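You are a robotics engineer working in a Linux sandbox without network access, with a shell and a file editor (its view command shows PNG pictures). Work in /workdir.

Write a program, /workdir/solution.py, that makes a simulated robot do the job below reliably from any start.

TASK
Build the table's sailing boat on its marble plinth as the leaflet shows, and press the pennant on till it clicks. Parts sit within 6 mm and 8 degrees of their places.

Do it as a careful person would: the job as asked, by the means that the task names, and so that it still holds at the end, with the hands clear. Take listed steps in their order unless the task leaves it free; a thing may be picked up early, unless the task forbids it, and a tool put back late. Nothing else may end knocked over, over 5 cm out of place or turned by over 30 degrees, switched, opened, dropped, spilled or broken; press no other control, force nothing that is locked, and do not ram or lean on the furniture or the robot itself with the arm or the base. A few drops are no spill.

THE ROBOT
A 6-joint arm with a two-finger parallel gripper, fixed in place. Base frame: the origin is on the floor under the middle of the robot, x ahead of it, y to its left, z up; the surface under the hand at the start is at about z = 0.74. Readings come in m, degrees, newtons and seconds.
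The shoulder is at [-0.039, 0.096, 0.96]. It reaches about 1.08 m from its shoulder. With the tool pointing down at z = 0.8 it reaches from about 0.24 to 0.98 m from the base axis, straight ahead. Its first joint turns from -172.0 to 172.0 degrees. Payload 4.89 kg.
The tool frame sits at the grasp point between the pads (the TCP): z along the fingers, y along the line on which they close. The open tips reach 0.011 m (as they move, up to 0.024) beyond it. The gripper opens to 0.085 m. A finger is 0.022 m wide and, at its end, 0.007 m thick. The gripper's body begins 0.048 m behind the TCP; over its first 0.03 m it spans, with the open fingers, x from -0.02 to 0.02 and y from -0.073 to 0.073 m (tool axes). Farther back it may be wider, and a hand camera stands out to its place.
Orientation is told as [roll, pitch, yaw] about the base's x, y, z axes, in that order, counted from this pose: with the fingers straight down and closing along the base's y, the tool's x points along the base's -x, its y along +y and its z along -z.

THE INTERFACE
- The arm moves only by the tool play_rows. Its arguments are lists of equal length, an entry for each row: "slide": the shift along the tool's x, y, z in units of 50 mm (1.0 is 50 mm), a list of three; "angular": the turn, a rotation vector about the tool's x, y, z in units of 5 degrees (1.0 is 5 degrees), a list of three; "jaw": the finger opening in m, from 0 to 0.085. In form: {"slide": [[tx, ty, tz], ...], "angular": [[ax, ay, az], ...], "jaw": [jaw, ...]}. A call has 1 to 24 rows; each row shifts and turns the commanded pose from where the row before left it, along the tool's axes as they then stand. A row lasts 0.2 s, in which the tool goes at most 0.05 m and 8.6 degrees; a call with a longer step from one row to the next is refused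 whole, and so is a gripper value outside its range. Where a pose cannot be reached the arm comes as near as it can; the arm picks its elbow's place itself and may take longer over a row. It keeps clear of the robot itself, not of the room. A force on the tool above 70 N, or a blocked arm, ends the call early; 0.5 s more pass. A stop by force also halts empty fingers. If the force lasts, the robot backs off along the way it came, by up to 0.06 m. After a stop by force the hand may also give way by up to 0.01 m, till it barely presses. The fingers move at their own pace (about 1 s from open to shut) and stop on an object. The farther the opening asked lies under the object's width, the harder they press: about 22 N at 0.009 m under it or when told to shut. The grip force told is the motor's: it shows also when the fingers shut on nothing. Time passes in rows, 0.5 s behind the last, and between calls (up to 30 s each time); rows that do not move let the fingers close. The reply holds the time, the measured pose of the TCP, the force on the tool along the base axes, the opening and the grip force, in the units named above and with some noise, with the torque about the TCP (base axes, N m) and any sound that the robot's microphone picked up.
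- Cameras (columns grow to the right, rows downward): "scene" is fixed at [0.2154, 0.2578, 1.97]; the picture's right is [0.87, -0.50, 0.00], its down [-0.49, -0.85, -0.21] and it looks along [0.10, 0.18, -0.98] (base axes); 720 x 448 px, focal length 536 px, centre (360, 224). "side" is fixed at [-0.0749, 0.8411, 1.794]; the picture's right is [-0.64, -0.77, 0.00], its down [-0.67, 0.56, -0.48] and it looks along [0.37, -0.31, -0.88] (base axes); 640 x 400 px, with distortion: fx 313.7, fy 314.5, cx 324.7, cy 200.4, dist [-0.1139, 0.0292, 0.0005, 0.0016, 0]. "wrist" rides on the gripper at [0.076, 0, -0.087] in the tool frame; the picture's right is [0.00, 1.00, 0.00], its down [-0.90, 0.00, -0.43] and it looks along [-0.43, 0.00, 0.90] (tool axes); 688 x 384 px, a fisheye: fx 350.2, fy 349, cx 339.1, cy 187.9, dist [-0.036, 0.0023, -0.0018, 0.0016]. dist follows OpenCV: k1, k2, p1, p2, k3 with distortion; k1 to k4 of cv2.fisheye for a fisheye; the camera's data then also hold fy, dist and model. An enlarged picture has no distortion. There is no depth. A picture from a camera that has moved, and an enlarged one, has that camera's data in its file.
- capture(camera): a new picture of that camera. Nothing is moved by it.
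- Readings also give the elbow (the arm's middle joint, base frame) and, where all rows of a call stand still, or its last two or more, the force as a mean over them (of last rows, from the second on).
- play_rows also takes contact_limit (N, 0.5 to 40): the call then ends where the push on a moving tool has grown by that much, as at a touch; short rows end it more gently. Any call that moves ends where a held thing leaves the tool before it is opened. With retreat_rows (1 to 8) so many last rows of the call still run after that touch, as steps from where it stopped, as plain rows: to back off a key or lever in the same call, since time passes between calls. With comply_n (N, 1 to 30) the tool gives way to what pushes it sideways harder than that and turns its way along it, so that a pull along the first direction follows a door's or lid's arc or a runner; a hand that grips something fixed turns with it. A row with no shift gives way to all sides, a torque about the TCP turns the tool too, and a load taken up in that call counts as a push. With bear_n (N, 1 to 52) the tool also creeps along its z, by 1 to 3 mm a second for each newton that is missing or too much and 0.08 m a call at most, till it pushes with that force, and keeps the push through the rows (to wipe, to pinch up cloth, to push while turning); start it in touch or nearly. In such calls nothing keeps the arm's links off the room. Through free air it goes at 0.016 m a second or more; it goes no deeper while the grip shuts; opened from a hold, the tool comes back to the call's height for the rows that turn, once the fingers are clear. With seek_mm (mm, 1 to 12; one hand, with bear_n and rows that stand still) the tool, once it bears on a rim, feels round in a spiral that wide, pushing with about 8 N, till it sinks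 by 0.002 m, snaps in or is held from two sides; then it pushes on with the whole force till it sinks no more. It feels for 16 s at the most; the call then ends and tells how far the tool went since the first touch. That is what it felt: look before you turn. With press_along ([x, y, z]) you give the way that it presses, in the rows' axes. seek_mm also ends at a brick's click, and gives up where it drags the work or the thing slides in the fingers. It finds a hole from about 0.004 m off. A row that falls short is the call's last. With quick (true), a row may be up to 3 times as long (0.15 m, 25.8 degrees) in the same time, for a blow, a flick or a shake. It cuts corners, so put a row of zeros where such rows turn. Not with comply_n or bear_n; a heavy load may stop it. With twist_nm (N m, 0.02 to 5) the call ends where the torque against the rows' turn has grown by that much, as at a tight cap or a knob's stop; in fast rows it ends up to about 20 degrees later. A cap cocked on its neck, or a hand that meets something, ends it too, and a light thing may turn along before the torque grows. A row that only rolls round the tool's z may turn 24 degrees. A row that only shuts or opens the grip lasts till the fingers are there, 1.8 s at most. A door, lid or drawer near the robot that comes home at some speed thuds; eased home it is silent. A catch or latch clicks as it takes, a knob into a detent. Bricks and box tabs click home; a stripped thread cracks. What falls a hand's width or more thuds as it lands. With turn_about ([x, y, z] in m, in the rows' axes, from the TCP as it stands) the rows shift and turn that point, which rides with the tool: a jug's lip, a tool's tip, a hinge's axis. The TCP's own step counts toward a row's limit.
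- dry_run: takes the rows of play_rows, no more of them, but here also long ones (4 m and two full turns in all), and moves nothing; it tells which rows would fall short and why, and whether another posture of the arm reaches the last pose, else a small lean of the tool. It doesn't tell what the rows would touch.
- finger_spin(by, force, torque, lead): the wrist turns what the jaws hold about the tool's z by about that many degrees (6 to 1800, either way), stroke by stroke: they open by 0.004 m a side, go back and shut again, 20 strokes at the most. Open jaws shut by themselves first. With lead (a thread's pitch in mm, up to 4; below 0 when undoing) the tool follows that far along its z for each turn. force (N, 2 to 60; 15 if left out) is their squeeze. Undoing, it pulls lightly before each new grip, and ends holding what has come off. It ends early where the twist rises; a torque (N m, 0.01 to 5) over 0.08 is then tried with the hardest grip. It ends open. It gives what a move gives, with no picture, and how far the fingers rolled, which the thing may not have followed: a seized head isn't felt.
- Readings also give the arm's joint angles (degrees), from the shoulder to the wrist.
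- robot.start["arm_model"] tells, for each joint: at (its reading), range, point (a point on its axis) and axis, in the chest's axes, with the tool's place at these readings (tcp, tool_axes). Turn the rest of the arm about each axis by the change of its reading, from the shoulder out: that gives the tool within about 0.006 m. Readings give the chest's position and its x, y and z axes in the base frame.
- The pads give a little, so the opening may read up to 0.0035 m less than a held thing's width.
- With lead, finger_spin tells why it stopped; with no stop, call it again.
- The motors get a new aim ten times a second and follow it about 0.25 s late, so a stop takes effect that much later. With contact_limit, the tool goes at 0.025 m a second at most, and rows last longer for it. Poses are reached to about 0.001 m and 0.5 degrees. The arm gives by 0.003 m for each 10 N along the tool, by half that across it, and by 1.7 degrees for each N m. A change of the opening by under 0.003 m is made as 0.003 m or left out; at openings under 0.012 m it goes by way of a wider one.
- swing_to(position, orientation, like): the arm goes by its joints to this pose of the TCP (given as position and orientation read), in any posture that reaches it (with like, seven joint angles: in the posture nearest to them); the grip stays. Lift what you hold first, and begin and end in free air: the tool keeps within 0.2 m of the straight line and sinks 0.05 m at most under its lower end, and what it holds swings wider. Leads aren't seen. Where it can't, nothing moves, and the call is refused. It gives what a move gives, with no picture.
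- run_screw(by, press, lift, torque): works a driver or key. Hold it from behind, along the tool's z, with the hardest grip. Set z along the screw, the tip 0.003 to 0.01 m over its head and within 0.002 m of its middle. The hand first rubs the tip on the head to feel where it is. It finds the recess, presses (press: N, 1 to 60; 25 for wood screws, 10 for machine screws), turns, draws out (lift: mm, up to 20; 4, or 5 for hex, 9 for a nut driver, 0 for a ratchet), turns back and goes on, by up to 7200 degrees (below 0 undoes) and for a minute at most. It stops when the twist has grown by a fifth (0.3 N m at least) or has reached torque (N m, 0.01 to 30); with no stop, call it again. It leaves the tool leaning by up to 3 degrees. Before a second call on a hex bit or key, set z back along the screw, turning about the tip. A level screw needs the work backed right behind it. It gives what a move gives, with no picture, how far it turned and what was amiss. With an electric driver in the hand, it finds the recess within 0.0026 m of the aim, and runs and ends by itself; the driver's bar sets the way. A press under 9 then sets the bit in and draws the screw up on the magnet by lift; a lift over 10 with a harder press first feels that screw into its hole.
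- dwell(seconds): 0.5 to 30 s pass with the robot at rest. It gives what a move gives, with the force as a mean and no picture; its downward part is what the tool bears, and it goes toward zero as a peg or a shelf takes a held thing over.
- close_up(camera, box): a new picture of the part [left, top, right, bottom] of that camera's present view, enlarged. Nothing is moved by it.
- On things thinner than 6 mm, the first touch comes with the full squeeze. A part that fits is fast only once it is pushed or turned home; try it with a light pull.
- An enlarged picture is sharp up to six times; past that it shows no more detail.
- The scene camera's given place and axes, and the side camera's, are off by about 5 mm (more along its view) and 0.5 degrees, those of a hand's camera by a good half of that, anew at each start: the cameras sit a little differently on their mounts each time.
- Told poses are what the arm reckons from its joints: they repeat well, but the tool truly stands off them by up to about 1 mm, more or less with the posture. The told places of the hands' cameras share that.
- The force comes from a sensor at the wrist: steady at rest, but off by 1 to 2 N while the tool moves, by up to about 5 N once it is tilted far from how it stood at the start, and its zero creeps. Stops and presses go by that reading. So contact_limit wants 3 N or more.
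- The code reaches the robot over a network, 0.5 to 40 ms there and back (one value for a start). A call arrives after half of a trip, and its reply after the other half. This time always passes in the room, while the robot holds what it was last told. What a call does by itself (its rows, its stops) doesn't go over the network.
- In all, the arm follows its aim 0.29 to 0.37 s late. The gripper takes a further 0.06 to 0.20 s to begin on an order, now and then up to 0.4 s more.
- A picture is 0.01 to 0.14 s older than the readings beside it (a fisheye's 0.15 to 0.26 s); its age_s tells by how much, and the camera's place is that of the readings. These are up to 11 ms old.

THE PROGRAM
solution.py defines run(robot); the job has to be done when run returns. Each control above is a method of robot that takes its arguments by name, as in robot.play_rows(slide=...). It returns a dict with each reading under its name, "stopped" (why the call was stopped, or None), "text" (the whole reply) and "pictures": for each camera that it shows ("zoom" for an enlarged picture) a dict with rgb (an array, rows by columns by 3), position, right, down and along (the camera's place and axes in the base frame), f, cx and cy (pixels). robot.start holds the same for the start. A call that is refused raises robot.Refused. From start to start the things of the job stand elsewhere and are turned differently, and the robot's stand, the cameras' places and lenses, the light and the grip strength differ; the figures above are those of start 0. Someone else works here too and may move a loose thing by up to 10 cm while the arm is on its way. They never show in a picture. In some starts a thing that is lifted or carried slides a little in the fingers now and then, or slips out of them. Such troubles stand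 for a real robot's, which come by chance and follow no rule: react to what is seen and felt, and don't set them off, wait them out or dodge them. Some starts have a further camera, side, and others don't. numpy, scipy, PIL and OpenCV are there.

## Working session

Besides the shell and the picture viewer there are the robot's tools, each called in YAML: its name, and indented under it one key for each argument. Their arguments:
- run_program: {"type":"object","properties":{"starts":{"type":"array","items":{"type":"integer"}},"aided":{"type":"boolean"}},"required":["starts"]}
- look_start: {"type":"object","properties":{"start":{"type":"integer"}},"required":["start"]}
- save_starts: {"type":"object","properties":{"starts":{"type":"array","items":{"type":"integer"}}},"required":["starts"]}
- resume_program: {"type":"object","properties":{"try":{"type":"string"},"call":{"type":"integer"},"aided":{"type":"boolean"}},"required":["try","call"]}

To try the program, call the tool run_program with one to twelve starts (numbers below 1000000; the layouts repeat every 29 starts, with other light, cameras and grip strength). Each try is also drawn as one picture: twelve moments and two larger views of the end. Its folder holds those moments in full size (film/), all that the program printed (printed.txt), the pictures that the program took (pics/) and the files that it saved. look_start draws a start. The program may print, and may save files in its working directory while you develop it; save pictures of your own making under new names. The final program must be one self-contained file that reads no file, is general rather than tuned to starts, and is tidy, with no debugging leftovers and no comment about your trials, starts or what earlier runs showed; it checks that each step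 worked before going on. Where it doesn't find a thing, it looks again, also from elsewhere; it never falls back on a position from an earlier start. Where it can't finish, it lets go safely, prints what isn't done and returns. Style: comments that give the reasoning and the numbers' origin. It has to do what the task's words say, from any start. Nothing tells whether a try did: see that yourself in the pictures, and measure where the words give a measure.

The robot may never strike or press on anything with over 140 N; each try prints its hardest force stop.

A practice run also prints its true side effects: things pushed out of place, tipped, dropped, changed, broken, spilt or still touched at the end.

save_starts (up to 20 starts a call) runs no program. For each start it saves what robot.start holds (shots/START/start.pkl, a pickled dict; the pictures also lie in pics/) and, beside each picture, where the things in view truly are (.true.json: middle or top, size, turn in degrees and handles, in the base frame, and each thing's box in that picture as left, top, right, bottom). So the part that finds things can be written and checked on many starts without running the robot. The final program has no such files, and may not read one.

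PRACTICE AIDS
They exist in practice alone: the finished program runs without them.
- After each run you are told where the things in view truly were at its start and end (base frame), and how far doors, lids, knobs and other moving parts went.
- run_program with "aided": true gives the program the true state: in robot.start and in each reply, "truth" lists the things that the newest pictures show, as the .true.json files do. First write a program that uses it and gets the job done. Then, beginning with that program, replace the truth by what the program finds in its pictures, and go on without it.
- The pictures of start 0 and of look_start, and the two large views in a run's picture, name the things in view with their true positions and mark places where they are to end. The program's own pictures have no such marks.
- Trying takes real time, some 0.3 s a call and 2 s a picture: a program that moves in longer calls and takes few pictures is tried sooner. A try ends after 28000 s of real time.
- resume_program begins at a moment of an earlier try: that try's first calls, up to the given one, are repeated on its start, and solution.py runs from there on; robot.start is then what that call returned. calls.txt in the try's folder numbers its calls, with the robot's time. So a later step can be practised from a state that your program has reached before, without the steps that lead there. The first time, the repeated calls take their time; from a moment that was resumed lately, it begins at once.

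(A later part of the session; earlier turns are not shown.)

```bash
cd /workdir; cat src/80_builder.py; cat src/25_parts.py
```

```text
# --------------------------------------------------------------------------- building

PADS = pose((0, 0, 0.012))        # about where the pads bear on a part, in the tool frame
ROLLING = ("lifebuoy", "mizzen", "main sail", "pennant")
HOVER = 0.01                      # how far a part stays over its peg or hole till it is lowered
# Where to try, in mm, if a part lands on the rim. A chamfer takes up about 1.2 mm.
NUDGES = [[(0, 0, 0), *[radius * turn("z", yaw)[:3, 0] for yaw in range(first, 360, step)]]
          for radius, first, step in ((1.3, 0, 90), (1.5, 45, 90), (2.6, 0, 45))]


class Builder:
    """Takes the parts and puts them in their places, looking before and after each move."""

    def __init__(self, robot):
        self.arm, self.world = Arm(robot), World()
        self.eyes = Eyes(self.arm, self.world)
        self.scout = Scout(self.eyes)
        self.target = None        # the berth that the held part is going to
        self.pinch = None         # the hold in which it was picked
        self.unladen = None       # the force on the tool just before a grip
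        self.failed_holds = {name: [] for name in STEPS}
        self.shoves = []          # the tool's poses at the start of each push so far

    def carry_to(self, tool):
        self.arm.go(Room(self.world.bodies()), tool)

    def pick(self, name):
        """Takes a part in a hold that suits its next berth, and lifts it clear."""
        arm, world = self.arm, self.world
        if world.family(name) != [name]:
            raise Hopeless(f"the {name} is out of place, with other parts on it")
        planner, source = Planner(world, name, self.failed_holds[name]), world.berth_now(name)
        push = planner.roll(source.offset)
        route = None if push else planner.route(source)
        if route is None:
            if not world.berths[name] and (push := push or planner.shove(self.shoves)):
                self.shove(name, push)
            self.scout.relocate(name)
            raise Trouble(f"no hold suited the {name} as it lay")
        index, self.target = route
        hold, width = planner.tools[index], planner.widths[index]
        opening = planner.visit(source, hold, width)[1]
        self.failed_holds[name].append(hold)
        arm.go(Room(world.bodies()), source.offset @ hold @ BACK, opening)

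        # Someone may have moved the part while the arm was on its way.
        picture = self.eyes.close_up(apply(source.offset, SHAPES[name].cloud))
        if self.scout.refit(name, [picture]).doubt > MUCH_DOUBT:
            self.scout.relocate(name)
            raise Trouble(f"the {name} was not as it had been seen")
        source = world.berth_now(name)
        if not Planner(world, name).serves(source, hold, width):
            raise Trouble(f"the {name} needs another hold")

        mishap = self.grasp(source.offset @ hold, width) or self.lift(name, source.entry + 0.02)
        if mishap:
            self.let_go(opening)
            self.scout.relocate(name)
            raise Trouble(f"{mishap} at the {name}")
        self.failed_holds[name].pop()
        arm.part, arm.hold, self.pinch = name, hold, hold
        world.forget(name)

    def shove(self, name, tools):
        """Pushes a loose part along with shut fingers, ready to stop if it jams."""
        arm, world = self.arm, self.world
        self.shoves.append(tools[0])
        arm.go(Room(world.bodies()), tools[0] @ BACK, 0)
        if not arm.straight(tools[0], 0.003, contact_limit=4):
            arm.play(tools[1:], contact_limit=5)
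            gone = (arm.tool - tools[0])[:3, 3] * (1, 1, 0)
            world.set(name, shifted(world.places[name], 0.75 * gone))
            arm.slide(-0.2 * gone)
        arm.straight(arm.aim @ BACK, 0.008)

    def grasp(self, tool, width):
        """Brings the fingers round a part, ready to stop at a touch. Returns any mishap."""
        arm = self.arm
        arm.reach(tool @ BACK, 0.02, 0.001)
        stopped = (arm.straight(tool @ pose((0, 0, -0.012)), 0.005, contact_limit=5)
                   or arm.straight(tool, 0.002, contact_limit=5))
        if not stopped:
            arm.reach(tool)
        elif difference(arm.tool, tool)[0] < 0.003:       # the tips have brushed the table
            arm.slide(0.001 * UP)
        else:
            return "the fingers met something"
        self.unladen = arm.feel()
        arm.grip(0)
        return "the grip failed" if abs(arm.width - width) > 0.0045 else None     # pads give 3.5 mm

    def lift(self, name, height):
        """Lifts what is gripped, and weighs it on the way. Returns any mishap."""
        # The hull weighs 2.4 N and the other parts under 0.6 N. A tenon that jams would take its
        # block along, which takes 2.5 N to tip.
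        arm, most = self.arm, 2.1 if self.world.berths[name] and name != "hull" else 4.5
        down, width = arm.aim, arm.width
        for rise in (0.008, height):
            stopped = arm.straight(shifted(down, rise * UP), 0.004)
            if arm.width < max(EMPTY, width - 0.005):
                return "the fingers slipped off"
            if stopped or (self.unladen - arm.feel())[2] > most:
                arm.straight(down, 0.002, contact_limit=8)
                return "something stuck"
        return None

    def let_go(self, opening):
        """Opens the fingers and draws them back along the way that they came."""
        self.arm.grip(opening)
        self.arm.part = None
        self.arm.straight(self.arm.aim @ BACK, 0.008)

    def squared_hold(self):
        """The hold without the tilts and shifts that flat pads do not allow: these are errors."""
        pinch, hold = self.pinch, self.arm.hold
        if self.arm.part in ROLLING:
            roll = heading(hold @ turn("z", 90)) - heading(pinch @ turn("z", 90))
            pinch = turn("z", roll) @ pinch
        slide = as_step(inverse(pinch @ PADS) @ hold @ PADS) * (1, 0, 1, 0, 1, 0)
        return pinch @ PADS @ nudge(slide) @ inverse(PADS)

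    def fit_in_hand(self, pictures, spread, width, slides=(np.eye(4),)):
        """Fits the held part, starting from its hold with each of some slides between the pads."""
        arm, name, pads = self.arm, self.arm.part, self.arm.tool @ PADS

        def fits(places):
            for place in places:
                yield fit(pictures, SHAPES[name], place, spread, self.world.bodies(), width, pads)

        square = inverse(self.squared_hold() @ PADS)
        first, *others = [pads @ slide @ square for slide in slides]
        best = best_of(fits([first, arm.held_place, *others]), 0.5)
        # A round part rolls between the pads, and a fit may then take one face of its thin sail or
        # flag for the other.
        rolled = [best.place @ turn("z", side * roll)
                  for roll in (3, 7, 13, 22, 35) for side in (-1, 1)]
        return best_of(chain([best], fits(rolled if name in ROLLING else [])), 0.5)

    def hover_pose(self):
        seated = self.world.place_of(self.target) @ self.arm.hold
        return shifted(seated, (self.target.entry + HOVER) * UP)

    def take_aim(self, most_doubt):
        """Looks at the part and its berth in one picture, so that the arm's errors cancel.

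        Returns whether both are about as they were thought to be.
        """
        arm, world, carrier = self.arm, self.world, self.target.carrier
        mouth = apply(world.place_of(self.target), SHAPES[arm.part].cloud)
        if carrier:
            points = apply(world.places[carrier], SHAPES[carrier].cloud)
            mouth = points[cKDTree(mouth).query(points)[0] < 0.008]
        picture = self.eyes.view_berth(self.hover_pose(), mouth, carrier)

        # As the pads close, a part may turn a little between them, and a round one may roll.
        held = self.fit_in_hand([picture], spreads((1, 0.5, 1), (3, 1.5, 5)), 0.004)
        pads = arm.tool @ PADS
        x, _, z, _, swing, _ = as_step(inverse(pads) @ held.place @ inverse(arm.held_place) @ pads)
        if held.doubt > most_doubt or np.hypot(x, z) > 0.0018 or abs(np.degrees(swing)) > 2.5:
            return False
        arm.hold = inverse(held.place) @ arm.tool
        if not carrier:
            return True

        place, rocks = world.places[carrier], carrier in WITH_TENON
        spread = spreads(1.5, 0.7 if rocks else (0.05, 0.05, 0.2))
        others = [*world.bodies([carrier]), *arm.carried(arm.tool)]
        seen = fit([picture], SHAPES[carrier], place, spread, others, 0.005,
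                   place if rocks else None)
        if seen.support < GOOD_FIT and seen.doubt > most_doubt + 0.25:
            self.scout.relocate(carrier)
            return False
        world.set(carrier, seen.place)
        return True

    def study(self):
        """Finds how the part has slid in the fingers, and a berth that suits the new hold."""
        arm = self.arm
        slides = [pose((x, 0, z)) @ turn("y", swing)
                  for swing in (0, -8, 8, -18, 18, -32, 32, -55, 55)
                  for x, z in ((0, 0), (0, 0.008), (-0.008, 0.003), (0.008, 0.003))]
        spread = spreads((4, 0.5, 4), (3, 6, 6))
        for _ in range(3):
            best = self.fit_in_hand(self.eyes.view_held(), spread, 0.008, slides)
            if best.sound:
                break
        else:
            return False
        arm.hold = inverse(best.place) @ arm.tool
        planner = Planner(self.world, arm.part)
        if not planner.serves(self.target, arm.hold, arm.width):
            self.target = planner.fallback(arm.hold, arm.width)
        return self.target is not None

    def lower(self, nudges):
        """Lowers the part by feel. Returns whether it is down; if not, it is drawn out again."""
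        arm, berth = self.arm, self.target
        place = self.world.place_of(berth)
        spare = Planner(self.world, arm.part).tip_height(berth, arm.hold, arm.width)
        # It goes a little past its place, to be sure of touching; 2 N on the stern rock the hull.
        lowest = max(-0.002 if berth.carrier else -0.004, 0.0007 - spare)
        stages = [(place, berth.entry, lowest)]
        if berth in STEPS["main sail"]:       # the cabin's hole may lie 2 mm off the deck's
            cabin, deck = pose(self.world.places["cabin"][:3, 3], place[:3, :3]), TENON / 1000
            stages = [(cabin, berth.entry, deck + 0.004), (place, deck, lowest)]
        self.carry_to(self.hover_pose())
        if all(self.enter(*stage, nudges) for stage in stages):
            return True
        height = (arm.tool - place @ arm.hold)[:3, 3] @ place[:3, 2]
        arm.slide((berth.entry + HOVER - height) * place[:3, 2], 0.002)
        return False

    def enter(self, place, rim, lowest, nudges):
        """Takes the held part past a rim and down to `lowest`; both are heights over its place."""
        arm = self.arm
        axis, seated = place[:3, 2] if rim else UP, place @ arm.hold
        foot = apply(inverse(arm.hold), SHAPES[arm.part].low * UP)

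        def height():
            return (arm.tool - seated)[:3, 3] @ axis

        for aside in nudges:
            above = place[:3, :3] @ aside / 1000 + (rim + 0.003) * axis
            arm.reach(shifted(seated, above), 0.004, point=foot)
            # A stop comes 0.25 s late, so 1 mm rows add some 3 N to the limit. The second,
            # firmer push lets a chamfer bend the arm the rest of the way aside.
            for limit in (4, 7):
                arm.slide((lowest - height()) * axis, 0.001, contact_limit=limit)
                arm.check_held()
                if height() < max(lowest, 0) + 0.002 or not rim:
                    return True
            if height() < rim - 0.004:        # in the hole: either nearly down, or askew
                return height() < min(0.007, rim / 3)
            arm.slide((rim + 0.003 - height()) * axis, 0.002)
        return False

    def put(self):
        """Brings the held part to its berth, or to another if it has slid far in the fingers."""
        self.arm.check_held()
        patterns = list(NUDGES)
        for attempt in range(7):
            if not patterns or (attempt > 0 and not self.study()):
                break
            # A part that has just been studied is trusted more: the hand may see little of it.
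            most_doubt = 0.5 + 0.1 * attempt if attempt else 0.35
            if self.take_aim(most_doubt) and self.lower(patterns.pop(0)):
                return self.release()
        return self.lay_down()

    def release(self):
        """Lets go of a part at its berth, and looks how it has come to stand."""
        arm, name = self.arm, self.arm.part
        opening = Planner(self.world, name).visit(self.target, arm.hold, arm.width)[1]
        self.let_go(opening or openings(arm.width)[1])
        self.world.settle(name, self.target)
        self.scout.confirm(name)

    def lay_down(self):
        """Lays a part whose hold is unknown or useless on a free spot, by feel.

        The hand leans so that the part has least to fall: a mast that topples jumps far.
        """
        arm, name, room = self.arm, self.arm.part, Room(self.world.bodies())
        spot, opening, load = self.world.free_spot(name), OPEN, arm.load
        depth = 0.02 + SHAPES[name].radius / 2        # the part may hang lower than is thought
        options = []
        for yaw, lean in product(range(0, 360, 30), (0, -30, 30, -55, 55)):
            tool = turn("z", yaw) @ turn("y", 180 + lean)
            points = apply(tool, load)
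            fall = points[:, 2].mean() - min(points[:, 2].min(), box_heights(tool, 0).min() - 0.003)
            options.append((20 * fall, shifted(tool, spot - points.mean(0) + (fall + depth) * UP)))

        def blocked(tool, _):
            joints = joints_for(shifted(tool, -depth * UP))
            return 0 if joints is not None and room.gap(joints, OPEN) > 0.002 else np.inf

        try:
            self.eyes.move(options, blocked, 0.012)
        except Trouble:
            if not arm.part:
                raise
            # It is hemmed in where it was picked, so it goes back there.
            spot, opening = self.world.ground(arm.held_place[:3, 3]), openings(arm.width)[1]
            depth = box_heights(arm.aim, arm.width).min() - TABLE - 0.002
        arm.slide(-depth * UP, 0.002, contact_limit=3.5)
        self.let_go(opening)
        if not self.scout.identify(name, pose(spot) @ RESTS[name][0]):
            self.world.forget(name)

    def build(self, name):
        """Does one step of the leaflet, looking again and trying anew when something goes wrong."""
        setbacks = 0      # how often the part has been held up since it was picked
        for _ in range(16):
            try:
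                if setbacks > 1 and self.arm.part:
                    self.lay_down()
                if not self.arm.part and name not in self.world.places:
                    self.scout.find(name)
                if self.world.seated(name):
                    return
                self.scout.refresh()
                if not self.arm.part:
                    setbacks = 0
                    self.pick(name)
                self.put()
            except Trouble as trouble:
                setbacks += 1
                print(f"Trying again, as {trouble}.")
        raise Hopeless(f"the {name} would not go in its place")

    def check(self, name, *tolerances):
        """Looks at an earlier step's part again, and puts it right if it has been disturbed."""
        self.scout.confirm(name)
        if not self.world.seated(name, *tolerances):
            self.build(name)

    def press_pennant(self):
        """Pushes the pennant with the shut fingertips. Returns whether it has clicked."""
        arm = self.arm
        top = self.world.places["pennant"] @ pose((0, 0, SHAPES["pennant"].high[2]))
        above = top @ turn("x", 180) @ pose((0, 0, -0.02 - finger_reach(0)))
        options = [(0, above @ turn("z", yaw)) for yaw in range(0, 360, 30)]
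        self.eyes.move(options, lambda *_: 0, 0.003)
        arm.grip(0)
        start, free = arm.aim, arm.feel()
        arm.straight(start @ pose((0, 0, 0.028)), 0.001, contact_limit=4)
        # Each step adds about 4 N, and push fits go home under 30 N at most.
        for _ in range(16):
            if arm.clicked or (arm.feel() - free)[2] > 34:
                break
            arm.straight(arm.aim @ pose((0, 0, 0.0015)), 0.001)
        arm.straight(start, 0.003)
        return arm.clicked

    def survey(self):
        for aside in 2 * self.eyes.aside_poses():
            try:
                return self.scout.survey(aside)
            except Trouble as trouble:
                print(f"Looking again, as {trouble}.")
        raise Hopeless("the kit cannot be made out")

    def work(self):
        self.survey()
        for name in STEPS:
            if name == "jib":         # once it stands, the hand cannot get at these any more
                self.check("cabin")
                self.check("lifebuoy")
            if name == "main sail":       # its mast must find the cabin's hole; it then lines it up
                self.check("cabin", 0.006, 8)
            self.arm.clicked = False
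            self.build(name)
        for _ in range(3):
            if self.arm.clicked or self.press_pennant():
                break
            self.check("pennant")
        else:
            raise Hopeless("the pennant does not click")
        for name in STEPS:        # the finished boat is only touched if a part is near the limits
            self.check(name, 0.005, 7)

    def retire(self):
        """Lays down whatever is still held, and takes the hand away from the boat."""
        try:
            if self.arm.part:
                self.lay_down()
            floor = TABLE if len(self.world.places) > len(STEPS) else SKY
            self.arm.go(Room(self.world.bodies(), floor), self.eyes.aside_poses()[0])
        except (Trouble, self.arm.robot.Refused) as reason:
            print(f"The arm stays where it is, as {reason}.")


def run(robot):
    builder = Builder(robot)
    try:
        builder.work()
        print("The boat is built, and its pennant has clicked.")
    except Exception as reason:       # whatever has gone wrong, the hand has to let go safely
        missing = [name for name in STEPS if not builder.world.seated(name)]
        print(f"Not done, as {reason}. Not in place: {', '.join(missing) or 'nothing'}.")
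    builder.retire()
# --------------------------------------------------------------------------- the kit
# All sizes were measured in close-ups of the hand's camera. A part's frame has x toward the bow
# and z up; its origin lies on the axis of its tenon or hole, at the level that it is seated on.

TABLE = 0.74
HOLE = 8.6                # square holes; the 8 mm tenons have chamfers of 0.9 mm
TENON = 22.0              # how deep a tenon goes in
DECK_HOLES = {"rudder": -145, "mizzen": -100, "wheel": -68, "main sail": 16, "jib": 112}
SPARE_X = {"sail block": -50, "fittings block": -71}      # each block has one empty hole
DECK_HALF_WIDTHS = (20.0, 22.6, 24.7, 26.45, 27.75, 28.6, 29.0, 29.05, 28.8, 28.2, 27.05, 25.2,
                    22.5, 18.95, 14.4, 8.8, 2.0)          # every 20 mm from stern to bow


def tenon(top):
    return np.vstack([box((-4, 4), (-4, 4), (top, 1.5 - TENON)),
                      box((-3.1, 3.1), (-3.1, 3.1), (-TENON,))]), "wood"


def plinth_solids():
    solids = [(rounded_box((-120, 120), (-50, 50), (0, 20), 1.5), "marble"),
              (box((-35, 35), (-50.4, -50), (3, 17)), "brass")]         # the name plate
    for x, radius in ((-50, 5.5), (50, 4.0)):       # the thick peg is the one toward the stern
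        solids += [(lathe([(20, 13), (30, 13)], x), "brass"),
                   (lathe([(30, radius), (43, radius), (46, radius - 1.85)], x), "brass")]
    return solids


def hull_solids():
    def waterline(z, length, width):
        return np.array([(x * length, side * half * width, z) for side in (-1, 1)
                         for x, half in zip(range(-160, 161, 20), DECK_HALF_WIDTHS)])
    lines = [waterline(0, 1, 1), waterline(-0.3, 1, 1), waterline(-12.8, 0.98, 1),
             waterline(-26.5, 0.917, 0.935), waterline(-36.5, 0.832, 0.82),
             waterline(-46, 0.712, 0.615)]
    solids = [(np.vstack(lines[:2]), "wood"), (np.vstack(lines[1:4]), "white"),
              (np.vstack(lines[3:]), "navy")]
    solids += [(square_hole(x, 0, 0, HOLE), "hole") for x in DECK_HOLES.values()]
    return solids + [(lathe([(0, 4), (8.5, 4), (12, 2.3)], -28), "brass"),      # the cabin's peg
                     (lathe([(0, 6), (12.5, 6), (16, 4)], 70), "brass")]        # the bollard


def wheel_solids():
    hub = np.array([-8.0, 0.0, 23.5])
    solids = [tenon(0), (rounded_box((-6, 6), (-6, 6), (0, 27.4), 0.9), "brass")]
    solids += [(piece[:, [2, 0, 1]] + hub, "wood") for piece in ring_pieces(12.55, 1.83, 16, 8)]
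    for angle in np.arange(4) * np.pi / 4:
        spoke = 17 * np.array([0, np.cos(angle), np.sin(angle)])
        solids.append((rod(hub - spoke, hub + spoke, 1.13, 6), "wood"))
    return solids


def mast_solids(foot, top, boom, tack, clew, head, paint):
    """A round mast on a square tenon, with a boom (x, z, radius) and a triangular sail."""
    boom_end, boom_z, boom_radius = boom
    return [tenon(foot), (lathe([(foot, 5.47), (top, 5.47)]), "wood"),
            (rod((-4.5, 0, boom_z), (boom_end, 0, boom_z), boom_radius), "wood"),
            (plate([(-5.2, tack), (clew, tack), (-5.2, head)], 2.5), paint)]


def block_solids(spare_x):
    return [(box((-85, 85), (-60, 60), (0, 30)), "pine"),
            (square_hole(spare_x, -35, 30, HOLE), "hole")]


SOLIDS = {
    "plinth": plinth_solids(),
    "hull": hull_solids(),
    "cabin": [(box((-62, 16), (-18, 18), (0, 20)), "blue"), (round_hole(-44, -0.05, 4.4), "hole")]
    + [(square_hole(0, 0, z, 10.3), "hole") for z in (20, -0.05)],
    "lifebuoy": [(piece + (0, 0, 5.3), "white" if k // 3 % 2 else "red")
                 for k, piece in enumerate(ring_pieces(12.75, 5.3, 24, 14))],
    "wheel": wheel_solids(),
    "rudder": [tenon(-0.4), (rounded_box((-34, 8), (-6, 6), (-0.4, 15), 1.4), "wood"),
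               (plate([(-20, -0.4), (-34, -0.4), (-45.9, -28), (-20, -28)], 4.2), "navy")],
    "mizzen": mast_solids(22.8, 115.0, (-63.9, 34.0, 2.9), 37.3, -60.4, 110.3, "blue"),
    "jib": [tenon(28), (rod((20.5, 0, 24.3), (-78.2, 0, 141.7), 2.07), "wood"),
            (plate([(18.6, 24.4), (-73.8, 28.1), (-77.9, 140.5)], 2.4), "orange")],
    "main sail": mast_solids(41.1, 165.0, (-99.9, 50.1, 2.9), 53.4, -96.6, 160.7, "white")
    + [(lathe([(165, 3.2), (176.3, 3.2), (178, 2.1)]), "brass")],
    "pennant": [(lathe([(0, 7.5), (18.7, 7.5), (22, 5.45)]), "brass"),
                (round_hole(0, -0.05, 3.5), "hole"),
                (plate([(-7, 3.2), (-7, 19.6), (-41, 11.85)], 2.0), "red")],
    "sail block": block_solids(SPARE_X["sail block"]),
    "fittings block": block_solids(SPARE_X["fittings block"])
    + [(lathe([(30, 3), (38.5, 3), (40, 2.1)], 60) - (0, 35, 0), "pine")],      # the pennant's pin
    "leaflet": [(np.vstack([box((-210, 210), (-97, 50), (0,)), box((-210, 210), (53,), (265,)),
                            box((-130, 130), (97,), (0,))]), "white")],
}
SHAPES = {name: Shape(solids) for name, solids in SOLIDS.items()}


def both_sides(x, y, z):
    return [(x, y, z), (x, -y, z)]


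# The ways in which a thing can lie, as its direction that then points down: the faces of its
# convex hull that have the centre of mass over them. The most usual one comes first.
BOTTOM, TOP = (0, 0, -1), (0, 0, 1)
DOWN_SIDES = {
    "hull": [BOTTOM, *both_sides(0, 0.994, -0.11), *both_sides(0, 0.951, -0.31),
             *both_sides(-0.05, 0.358, 0.932)],
    "cabin": [BOTTOM, TOP, *both_sides(0, 1, 0)],
    "wheel": [(1, 0, 0), (-0.985, 0, -0.17), *both_sides(0.66, 0.75, 0),
              *both_sides(0.14, 0.96, -0.25)],
    "rudder": [*both_sides(0, 1, 0), (0.25, 0, -0.97), TOP, (0.98, 0, -0.18)],
    "mizzen": both_sides(-0.04, 1, 0),
    "jib": both_sides(-0.027, 1, 0),
    "main sail": both_sides(-0.026, 1, 0),
    "pennant": [BOTTOM, TOP, *both_sides(-0.156, 0.988, 0)],
}
RESTS = {name: [shape.resting(side) for side in DOWN_SIDES.get(name, [BOTTOM])]
         for name, shape in SHAPES.items()}
# Half turns after which only the holes, or the pennant's chamfer, tell the difference.
TWINS = {name: [pose(SHAPES[name].middle) @ turn(axis, 180) @ pose(-SHAPES[name].middle)
                for axis in axes] for name, axes in (("cabin", "xyz"), ("pennant", "x"))}
```

```bash
cd /workdir; cat src/60_world.py; cat runs/047_start123/log.txt | tail -60; cat sm.sh
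```

```text
# --------------------------------------------------------------------------- what stands where

class Berth:
    """A place for a part: on a peg or in a hole of a carrier, or on the table if there is none.

    `entry` is how far the part has to rise to come free.
    """

    def __init__(self, carrier, offset, entry=0.0):
        self.carrier, self.offset, self.entry = carrier, offset, entry


def seat(carrier, x, y, z, entry, yaw=0):
    return Berth(carrier, pose(np.array([x, y, z]) / 1000) @ turn("z", yaw), entry / 1000)


# The leaflet's steps, in its order. The lifebuoy looks the same after each quarter turn.
STEPS = {
    "hull": [seat("plinth", 10, 0, 76, 16)],
    "cabin": [seat("hull", DECK_HOLES["main sail"], 0, 0, 12)],
    "lifebuoy": [seat("hull", 70, 0, 0, 16, yaw) for yaw in (0, 90, 180, 270)],
    **{name: [seat("hull", DECK_HOLES[name], 0, 0, TENON)]
       for name in ("wheel", "rudder", "mizzen", "jib")},
    "main sail": [seat("hull", DECK_HOLES["main sail"], 0, 0, TENON + 20)],     # through the cabin
    "pennant": [seat("main sail", 0, 0, 165, 13)],
}
# How the kit is handed over in its two blocks, and the hole in each that is left empty.
STOWED = {
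    "mizzen": seat("sail block", 60, -35, 30, TENON),
    "main sail": seat("sail block", 60, 35, 30, TENON),
    "jib": seat("fittings block", 40, 35, 30, TENON),
    "pennant": seat("fittings block", 60, -35, 30, 10),
}
SPARE_HOLES = [seat(block, x, -35, 30, TENON, yaw) for block, x in SPARE_X.items()
               for yaw in (0, 90, 180, 270)]
# A pennant that lies flat cannot be pinched at its flag's tip; with the flag on its pin, it can.
PENNANT_PROPS = [Berth("fittings block", pose((0.06, -0.035, 0.041)) @ turn("z", yaw) @ turn("y", 9)
                       @ turn("x", roll) @ pose((0.022, 0, -0.0116)))
                 for yaw in (90, 135, 180) for roll in (-90, 90)]
WITH_TENON = ("wheel", "rudder", "mizzen", "jib", "main sail")


def spare_berths(name):
    """The holes and pegs in the blocks that take a part."""
    return ([STOWED[name]] if name in STOWED else []) + (SPARE_HOLES if name in WITH_TENON else [])


class World:
    """The places of the things, and which of them rides on which."""

    def __init__(self):
        self.places, self.berths = {}, {}
        self.cloth = None         # the table's outline

    def set(self, name, place):
        """Notes a thing's place and the peg or hole that it is on, if any. Its riders go along."""
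        for rider in self.family(name)[1:]:
            self.places[rider] = place @ inverse(self.places[name]) @ self.places[rider]
        self.places[name], self.berths[name] = place, None
        least = np.inf
        for berth in STEPS.get(name, []) + spare_berths(name):
            if berth.carrier in self.places:
                offset = inverse(self.place_of(berth)) @ place
                x, y, z = offset[:3, 3]
                swing = difference(offset, np.eye(4))[1]
                entered = np.hypot(x, y) < 0.006 and -0.004 < z < berth.entry
                if entered and offset[2, 2] > 0.96 and swing < least:       # upright to 16 degrees
                    self.berths[name], least = berth, swing

    def settle(self, name, berth):
        """Notes that a part has been left in a berth. In its hole, a tenon leans 2 degrees aft."""
        lean = 2 if berth.carrier and name in WITH_TENON else 0
        self.set(name, self.place_of(berth) @ turn("y", -lean))

    def forget(self, name):
        del self.places[name], self.berths[name]

    def family(self, name):
        """A thing and all that rides on it."""
        riders = [other for other, berth in self.berths.items() if berth and berth.carrier == name]
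        return [name] + [member for rider in riders for member in self.family(rider)]

    def seated(self, name, shift=0.003, swing=5.0):
        """Whether a part sits as the leaflet shows, with a reserve on the 6 mm and 8 degrees."""
        berth = self.berths.get(name)
        if berth not in STEPS[name]:
            return False
        off = difference(self.place_of(berth), self.places[name])
        return off[0] < shift and off[1] < swing

    def berth_now(self, name):
        """The berth that a part is to be taken from, as it truly stands there."""
        return Berth(None, self.places[name], self.berths[name].entry if self.berths[name] else 0.0)

    def bodies(self, without=()):
        return [(SHAPES[name], place) for name, place in self.places.items() if name not in without]

    def place_of(self, berth):
        return berth.offset if berth.carrier is None else self.places[berth.carrier] @ berth.offset

    def assembly(self, name):
        """One shape for a thing with its riders, in the thing's frame."""
        members = self.family(name)
        if len(members) == 1:
            return SHAPES[name]
        back = inverse(self.places[name])
        return joined({member: back @ self.places[member] for member in members})

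    def on_cloth(self, point):
        """How far a point lies inside the table's outline."""
        return cv2.pointPolygonTest(self.cloth, tuple(point[:2].tolist()), True)

    def ground(self, point, without=()):
        """The point of the table, or of a thing on it, that lies right under a point."""
        fall = trace(point, -UP[None], self.bodies(without))[0][0]
        return point - min(fall, point[2] - TABLE) * UP

    def free_spot(self, name):
        """A spot on the table, in easy reach and near the part, with room for the hand round it."""
        tree = Room(self.bodies([name])).tree
        near = self.places.get(name, self.places["plinth"])[:3, 3]
        spots = [SHOULDER * (1, 1, 0) + (out * np.cos(angle), out * np.sin(angle), TABLE)
                 for out in np.arange(0.4, 0.75, 0.04) for angle in np.radians(range(-150, 150, 4))]
        need = SHAPES[name].radius + 0.1

        def merit(spot):
            room = min(tree.query(spot + 0.03 * UP)[0], self.on_cloth(spot) + 0.02, need)
            return room - 0.03 * np.linalg.norm(spot - near)

        return max(spots, key=merit)


def joined(offsets):
    """One shape from several of the kit's, each at its offset."""
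    return Shape([(apply(offset, points / 1000) * 1000, paint)
                  for name, offset in offsets.items() for points, paint in SOLIDS[name]])


[370   742]  pick hull
[370   742]   shove hull
[373   758]    . 17 4 [684.4 -33.5 817.3] F [0.2, 0.9, 0.4] w 0.0 
[374   762]    . 14 5 [703.5  37.4 825.7] F [-0.1, 0.2, -0.4] w 0.0 
[376   765]   relocate hull
[376   765]    measure hull 0.008
[383   776]     fit#235 hull q=0.02 d=0.96 moved [ 0.29 -0.18 -0.07] [-0.01 -0.03  0.18] err [18.44 67.48 -0.49]
[383   776]    measure -> False
[383   776]    identify hull
[386   779]     fit#236 hull q=0.05 d=0.92 moved [ 1.35  1.09 -0.34] [-0.02  0.15  0.37] err [ 2.87 16.56  1.15]
[386   779]     presence hull 0.31/1.0
[386   779]     fit#237 hull q=0.08 d=0.93 moved [-1.1  -0.44 -1.24] [ 0.04  0.4  -0.1 ] err [ 0.29 16.87  1.41]
[386   779]     presence hull 0.03/1.0
[386   779]     fit#238 hull q=0.09 d=0.93 moved [-0.81  0.79 -2.44] [ 0.02 -1.62 -0.53] err [ 1.59 15.32  1.39]
[386   779]     presence hull 0.07/1.0
[386   779]     fit#239 hull q=0.01 d=0.96 moved [-0.2  -0.62 -0.25] [-0.04 -0.27  0.7 ] err [ 1.76 17.2   1.15]
[386   779]     presence hull 0.33/1.0
[386   779]     fit#240 hull q=0.02 d=0.95 moved [ 0.54  0.92 -0.32] [-0.02  0.12  0.3 ] err [ 2.3  16.94  1.14]
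[389   785]     presence hull -0.05/0.9, hull 0.31/1.0
[389   785]     fit#241 hull q=0.19 d=0.90 moved [4.14 0.65 5.09] [-5.37 -4.41 -1.48] err [-4.91 13.58 10.94]
[389   785]     presence hull 0.10/1.0, hull 0.48/1.0
[389   785]     fit#242 hull q=0.19 d=0.87 moved [ 2.74 -0.46  6.99] [-3.58  7.78  5.64] err [-2.24  9.73 11.78]
[389   785]     presence hull 0.14/0.9, hull 0.39/1.0
[389   785]     fit#243 hull q=0.07 d=0.90 moved [ 4.31 -6.29 -1.65] [ 3.79 -0.16 -2.03] err [0.03 8.3  0.14]
[389   785]     presence hull 0.22/1.0, hull 0.34/1.0
[389   785]     fit#244 hull q=0.22 d=0.89 moved [ 1.76 -7.87  3.03] [6.62 3.17 9.24] err [-2.51  6.94  4.74]
[389   785]     presence hull 0.22/0.9, hull 0.45/1.0
[389   785]     fit#245 hull q=0.05 d=0.94 moved [ 0.16 -2.05 -1.7 ] [ 1.69 -1.2   5.91] err [0.85 8.49 5.63]
[389   785]    presence hull 0.17/0.9, hull 0.17/1.0, hull 0.22/0.9, hull 0.45/1.0
[389   785]    identify -> False
[389   785]    find hull
[392   793]     fit#246 hull q=0.95 d=0.04 moved [ 3.08 -2.26  1.03] [-0.08  0.61  1.58] err [-1.5   1.22  1.15]
[392   793]     fit#247 hull q=0.54 d=0.67 moved [2.34 1.29 0.62] [ 0.04  0.25 -0.66] err [-12.44   5.17   1.15]
[392   793]     fit#248 hull q=0.37 d=0.55 moved [-3.68  3.16  1.02] [-0.07 -0.53  1.37] err [-3.37 -6.16  1.15]
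[392   793]     presence hull 0.53/1.0, hull 0.48/1.0, hull 0.41/1.0
[392   793]     identify hull
[395   803]      fit#249 hull q=0.82 d=0.43 moved [0.11 1.25 0.03] [-0.78  0.74  1.89] err [-1.79  0.31  0.75]
[395   803]      presence hull 0.47/1.0
[395   803]      fit#250 hull q=0.39 d=0.86 moved [ 8.34 -0.43  0.43] [ 0.06 -0.52  1.57] err [-40.03  11.93   1.03]
[395   803]      presence hull 0.39/1.0
[395   803]      fit#251 hull q=0.28 d=0.61 moved [-0.24  0.08 -0.04] [-0.14 -0.72  1.93] err [-1.55  1.21  1.2 ]
[395   803]      presence hull 0.28/1.0
[395   803]      fit#252 hull q=0.12 d=0.84 moved [ 0.53 -0.55  0.23] [-0.04  0.33  0.87] err [-24.99   7.32   1.16]
[395   803]      presence hull 0.29/1.0
[395   803]      fit#253 hull q=0.84 d=0.43 moved [-2.23 -5.6   2.54] [-0.18 -3.5  -9.31] err [-1.8   0.3   0.74]
[398   809]      presence hull 0.47/1.0, hull 0.47/1.0
[398   809]      fit#254 hull q=0.90 d=0.48 moved [-0.28  0.51  1.3 ] [-0.97 -0.87  0.18] err [-1.73  0.51 -0.57]
[398   809]      presence hull 0.48/1.0, hull 0.33/1.0
[398   809]      fit#255 hull q=0.30 d=0.91 moved [  3.83   4.43 -12.98] [-22.11  -6.31   4.06] err [-22.84   6.4   -2.02]
[398   809]      presence hull 0.40/1.0, hull 0.24/1.0
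[398   809]      fit#256 hull q=0.20 d=0.92 moved [ 4.3  -2.69 -7.91] [20.75 -5.8  -1.21] err [-15.87   8.22  -2.36]
[398   809]      presence hull 0.35/1.0, hull 0.27/1.0
[398   809]      fit#257 hull q=0.22 d=0.89 moved [ 2.41 -2.01 -4.72] [10.43 -5.09  2.2 ] err [-18.6    8.81  -1.5 ]
[398   809]      presence hull 0.36/1.0, hull 0.29/1.0
[398   809]      fit#258 hull q=0.93 d=0.30 moved [ -9.89   2.63 -17.34] [-4.34 11.45  5.08] err [-0.88  0.18 -0.36]
[398   809]     presence hull 0.50/1.0, hull 0.32/1.0, hull 0.50/1.0, hull 0.32/1.0
[398   809]     identify -> True
Trying again, as no hold suited the hull as it lay.
Not done, as the hull would not go in its place. Not in place: hull, cabin, lifebuoy, wheel, rudder, mizzen, jib, main sail, pennant.
[399   816] end cpu 189.262219179 pics 96
#!/bin/bash
# sm.sh run... : short story of a run
for r in "$@"; do echo "=== $r"; grep -a "Trying again\|Looking again\|Not done\|is built\|-> False\|heard\|relocate\|lay_down\|study$\|shove\|Traceback\|Error\|LONG\|find \|stays\|TEST DROP\|leant" $(ls runs/$r/log.txt 2>/dev/null || echo runs/$r/printed.txt) | grep -av "^\[ *[0-9]* *[0-9]*\]  find " | sed 's/stopped in row \([0-9]*\): the force on the tool changed.*/TOUCH \1/; s/; the commanded pose.*//' | cut -c1-140 | uniq -c | sed 's/^ *1 //'; done
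```

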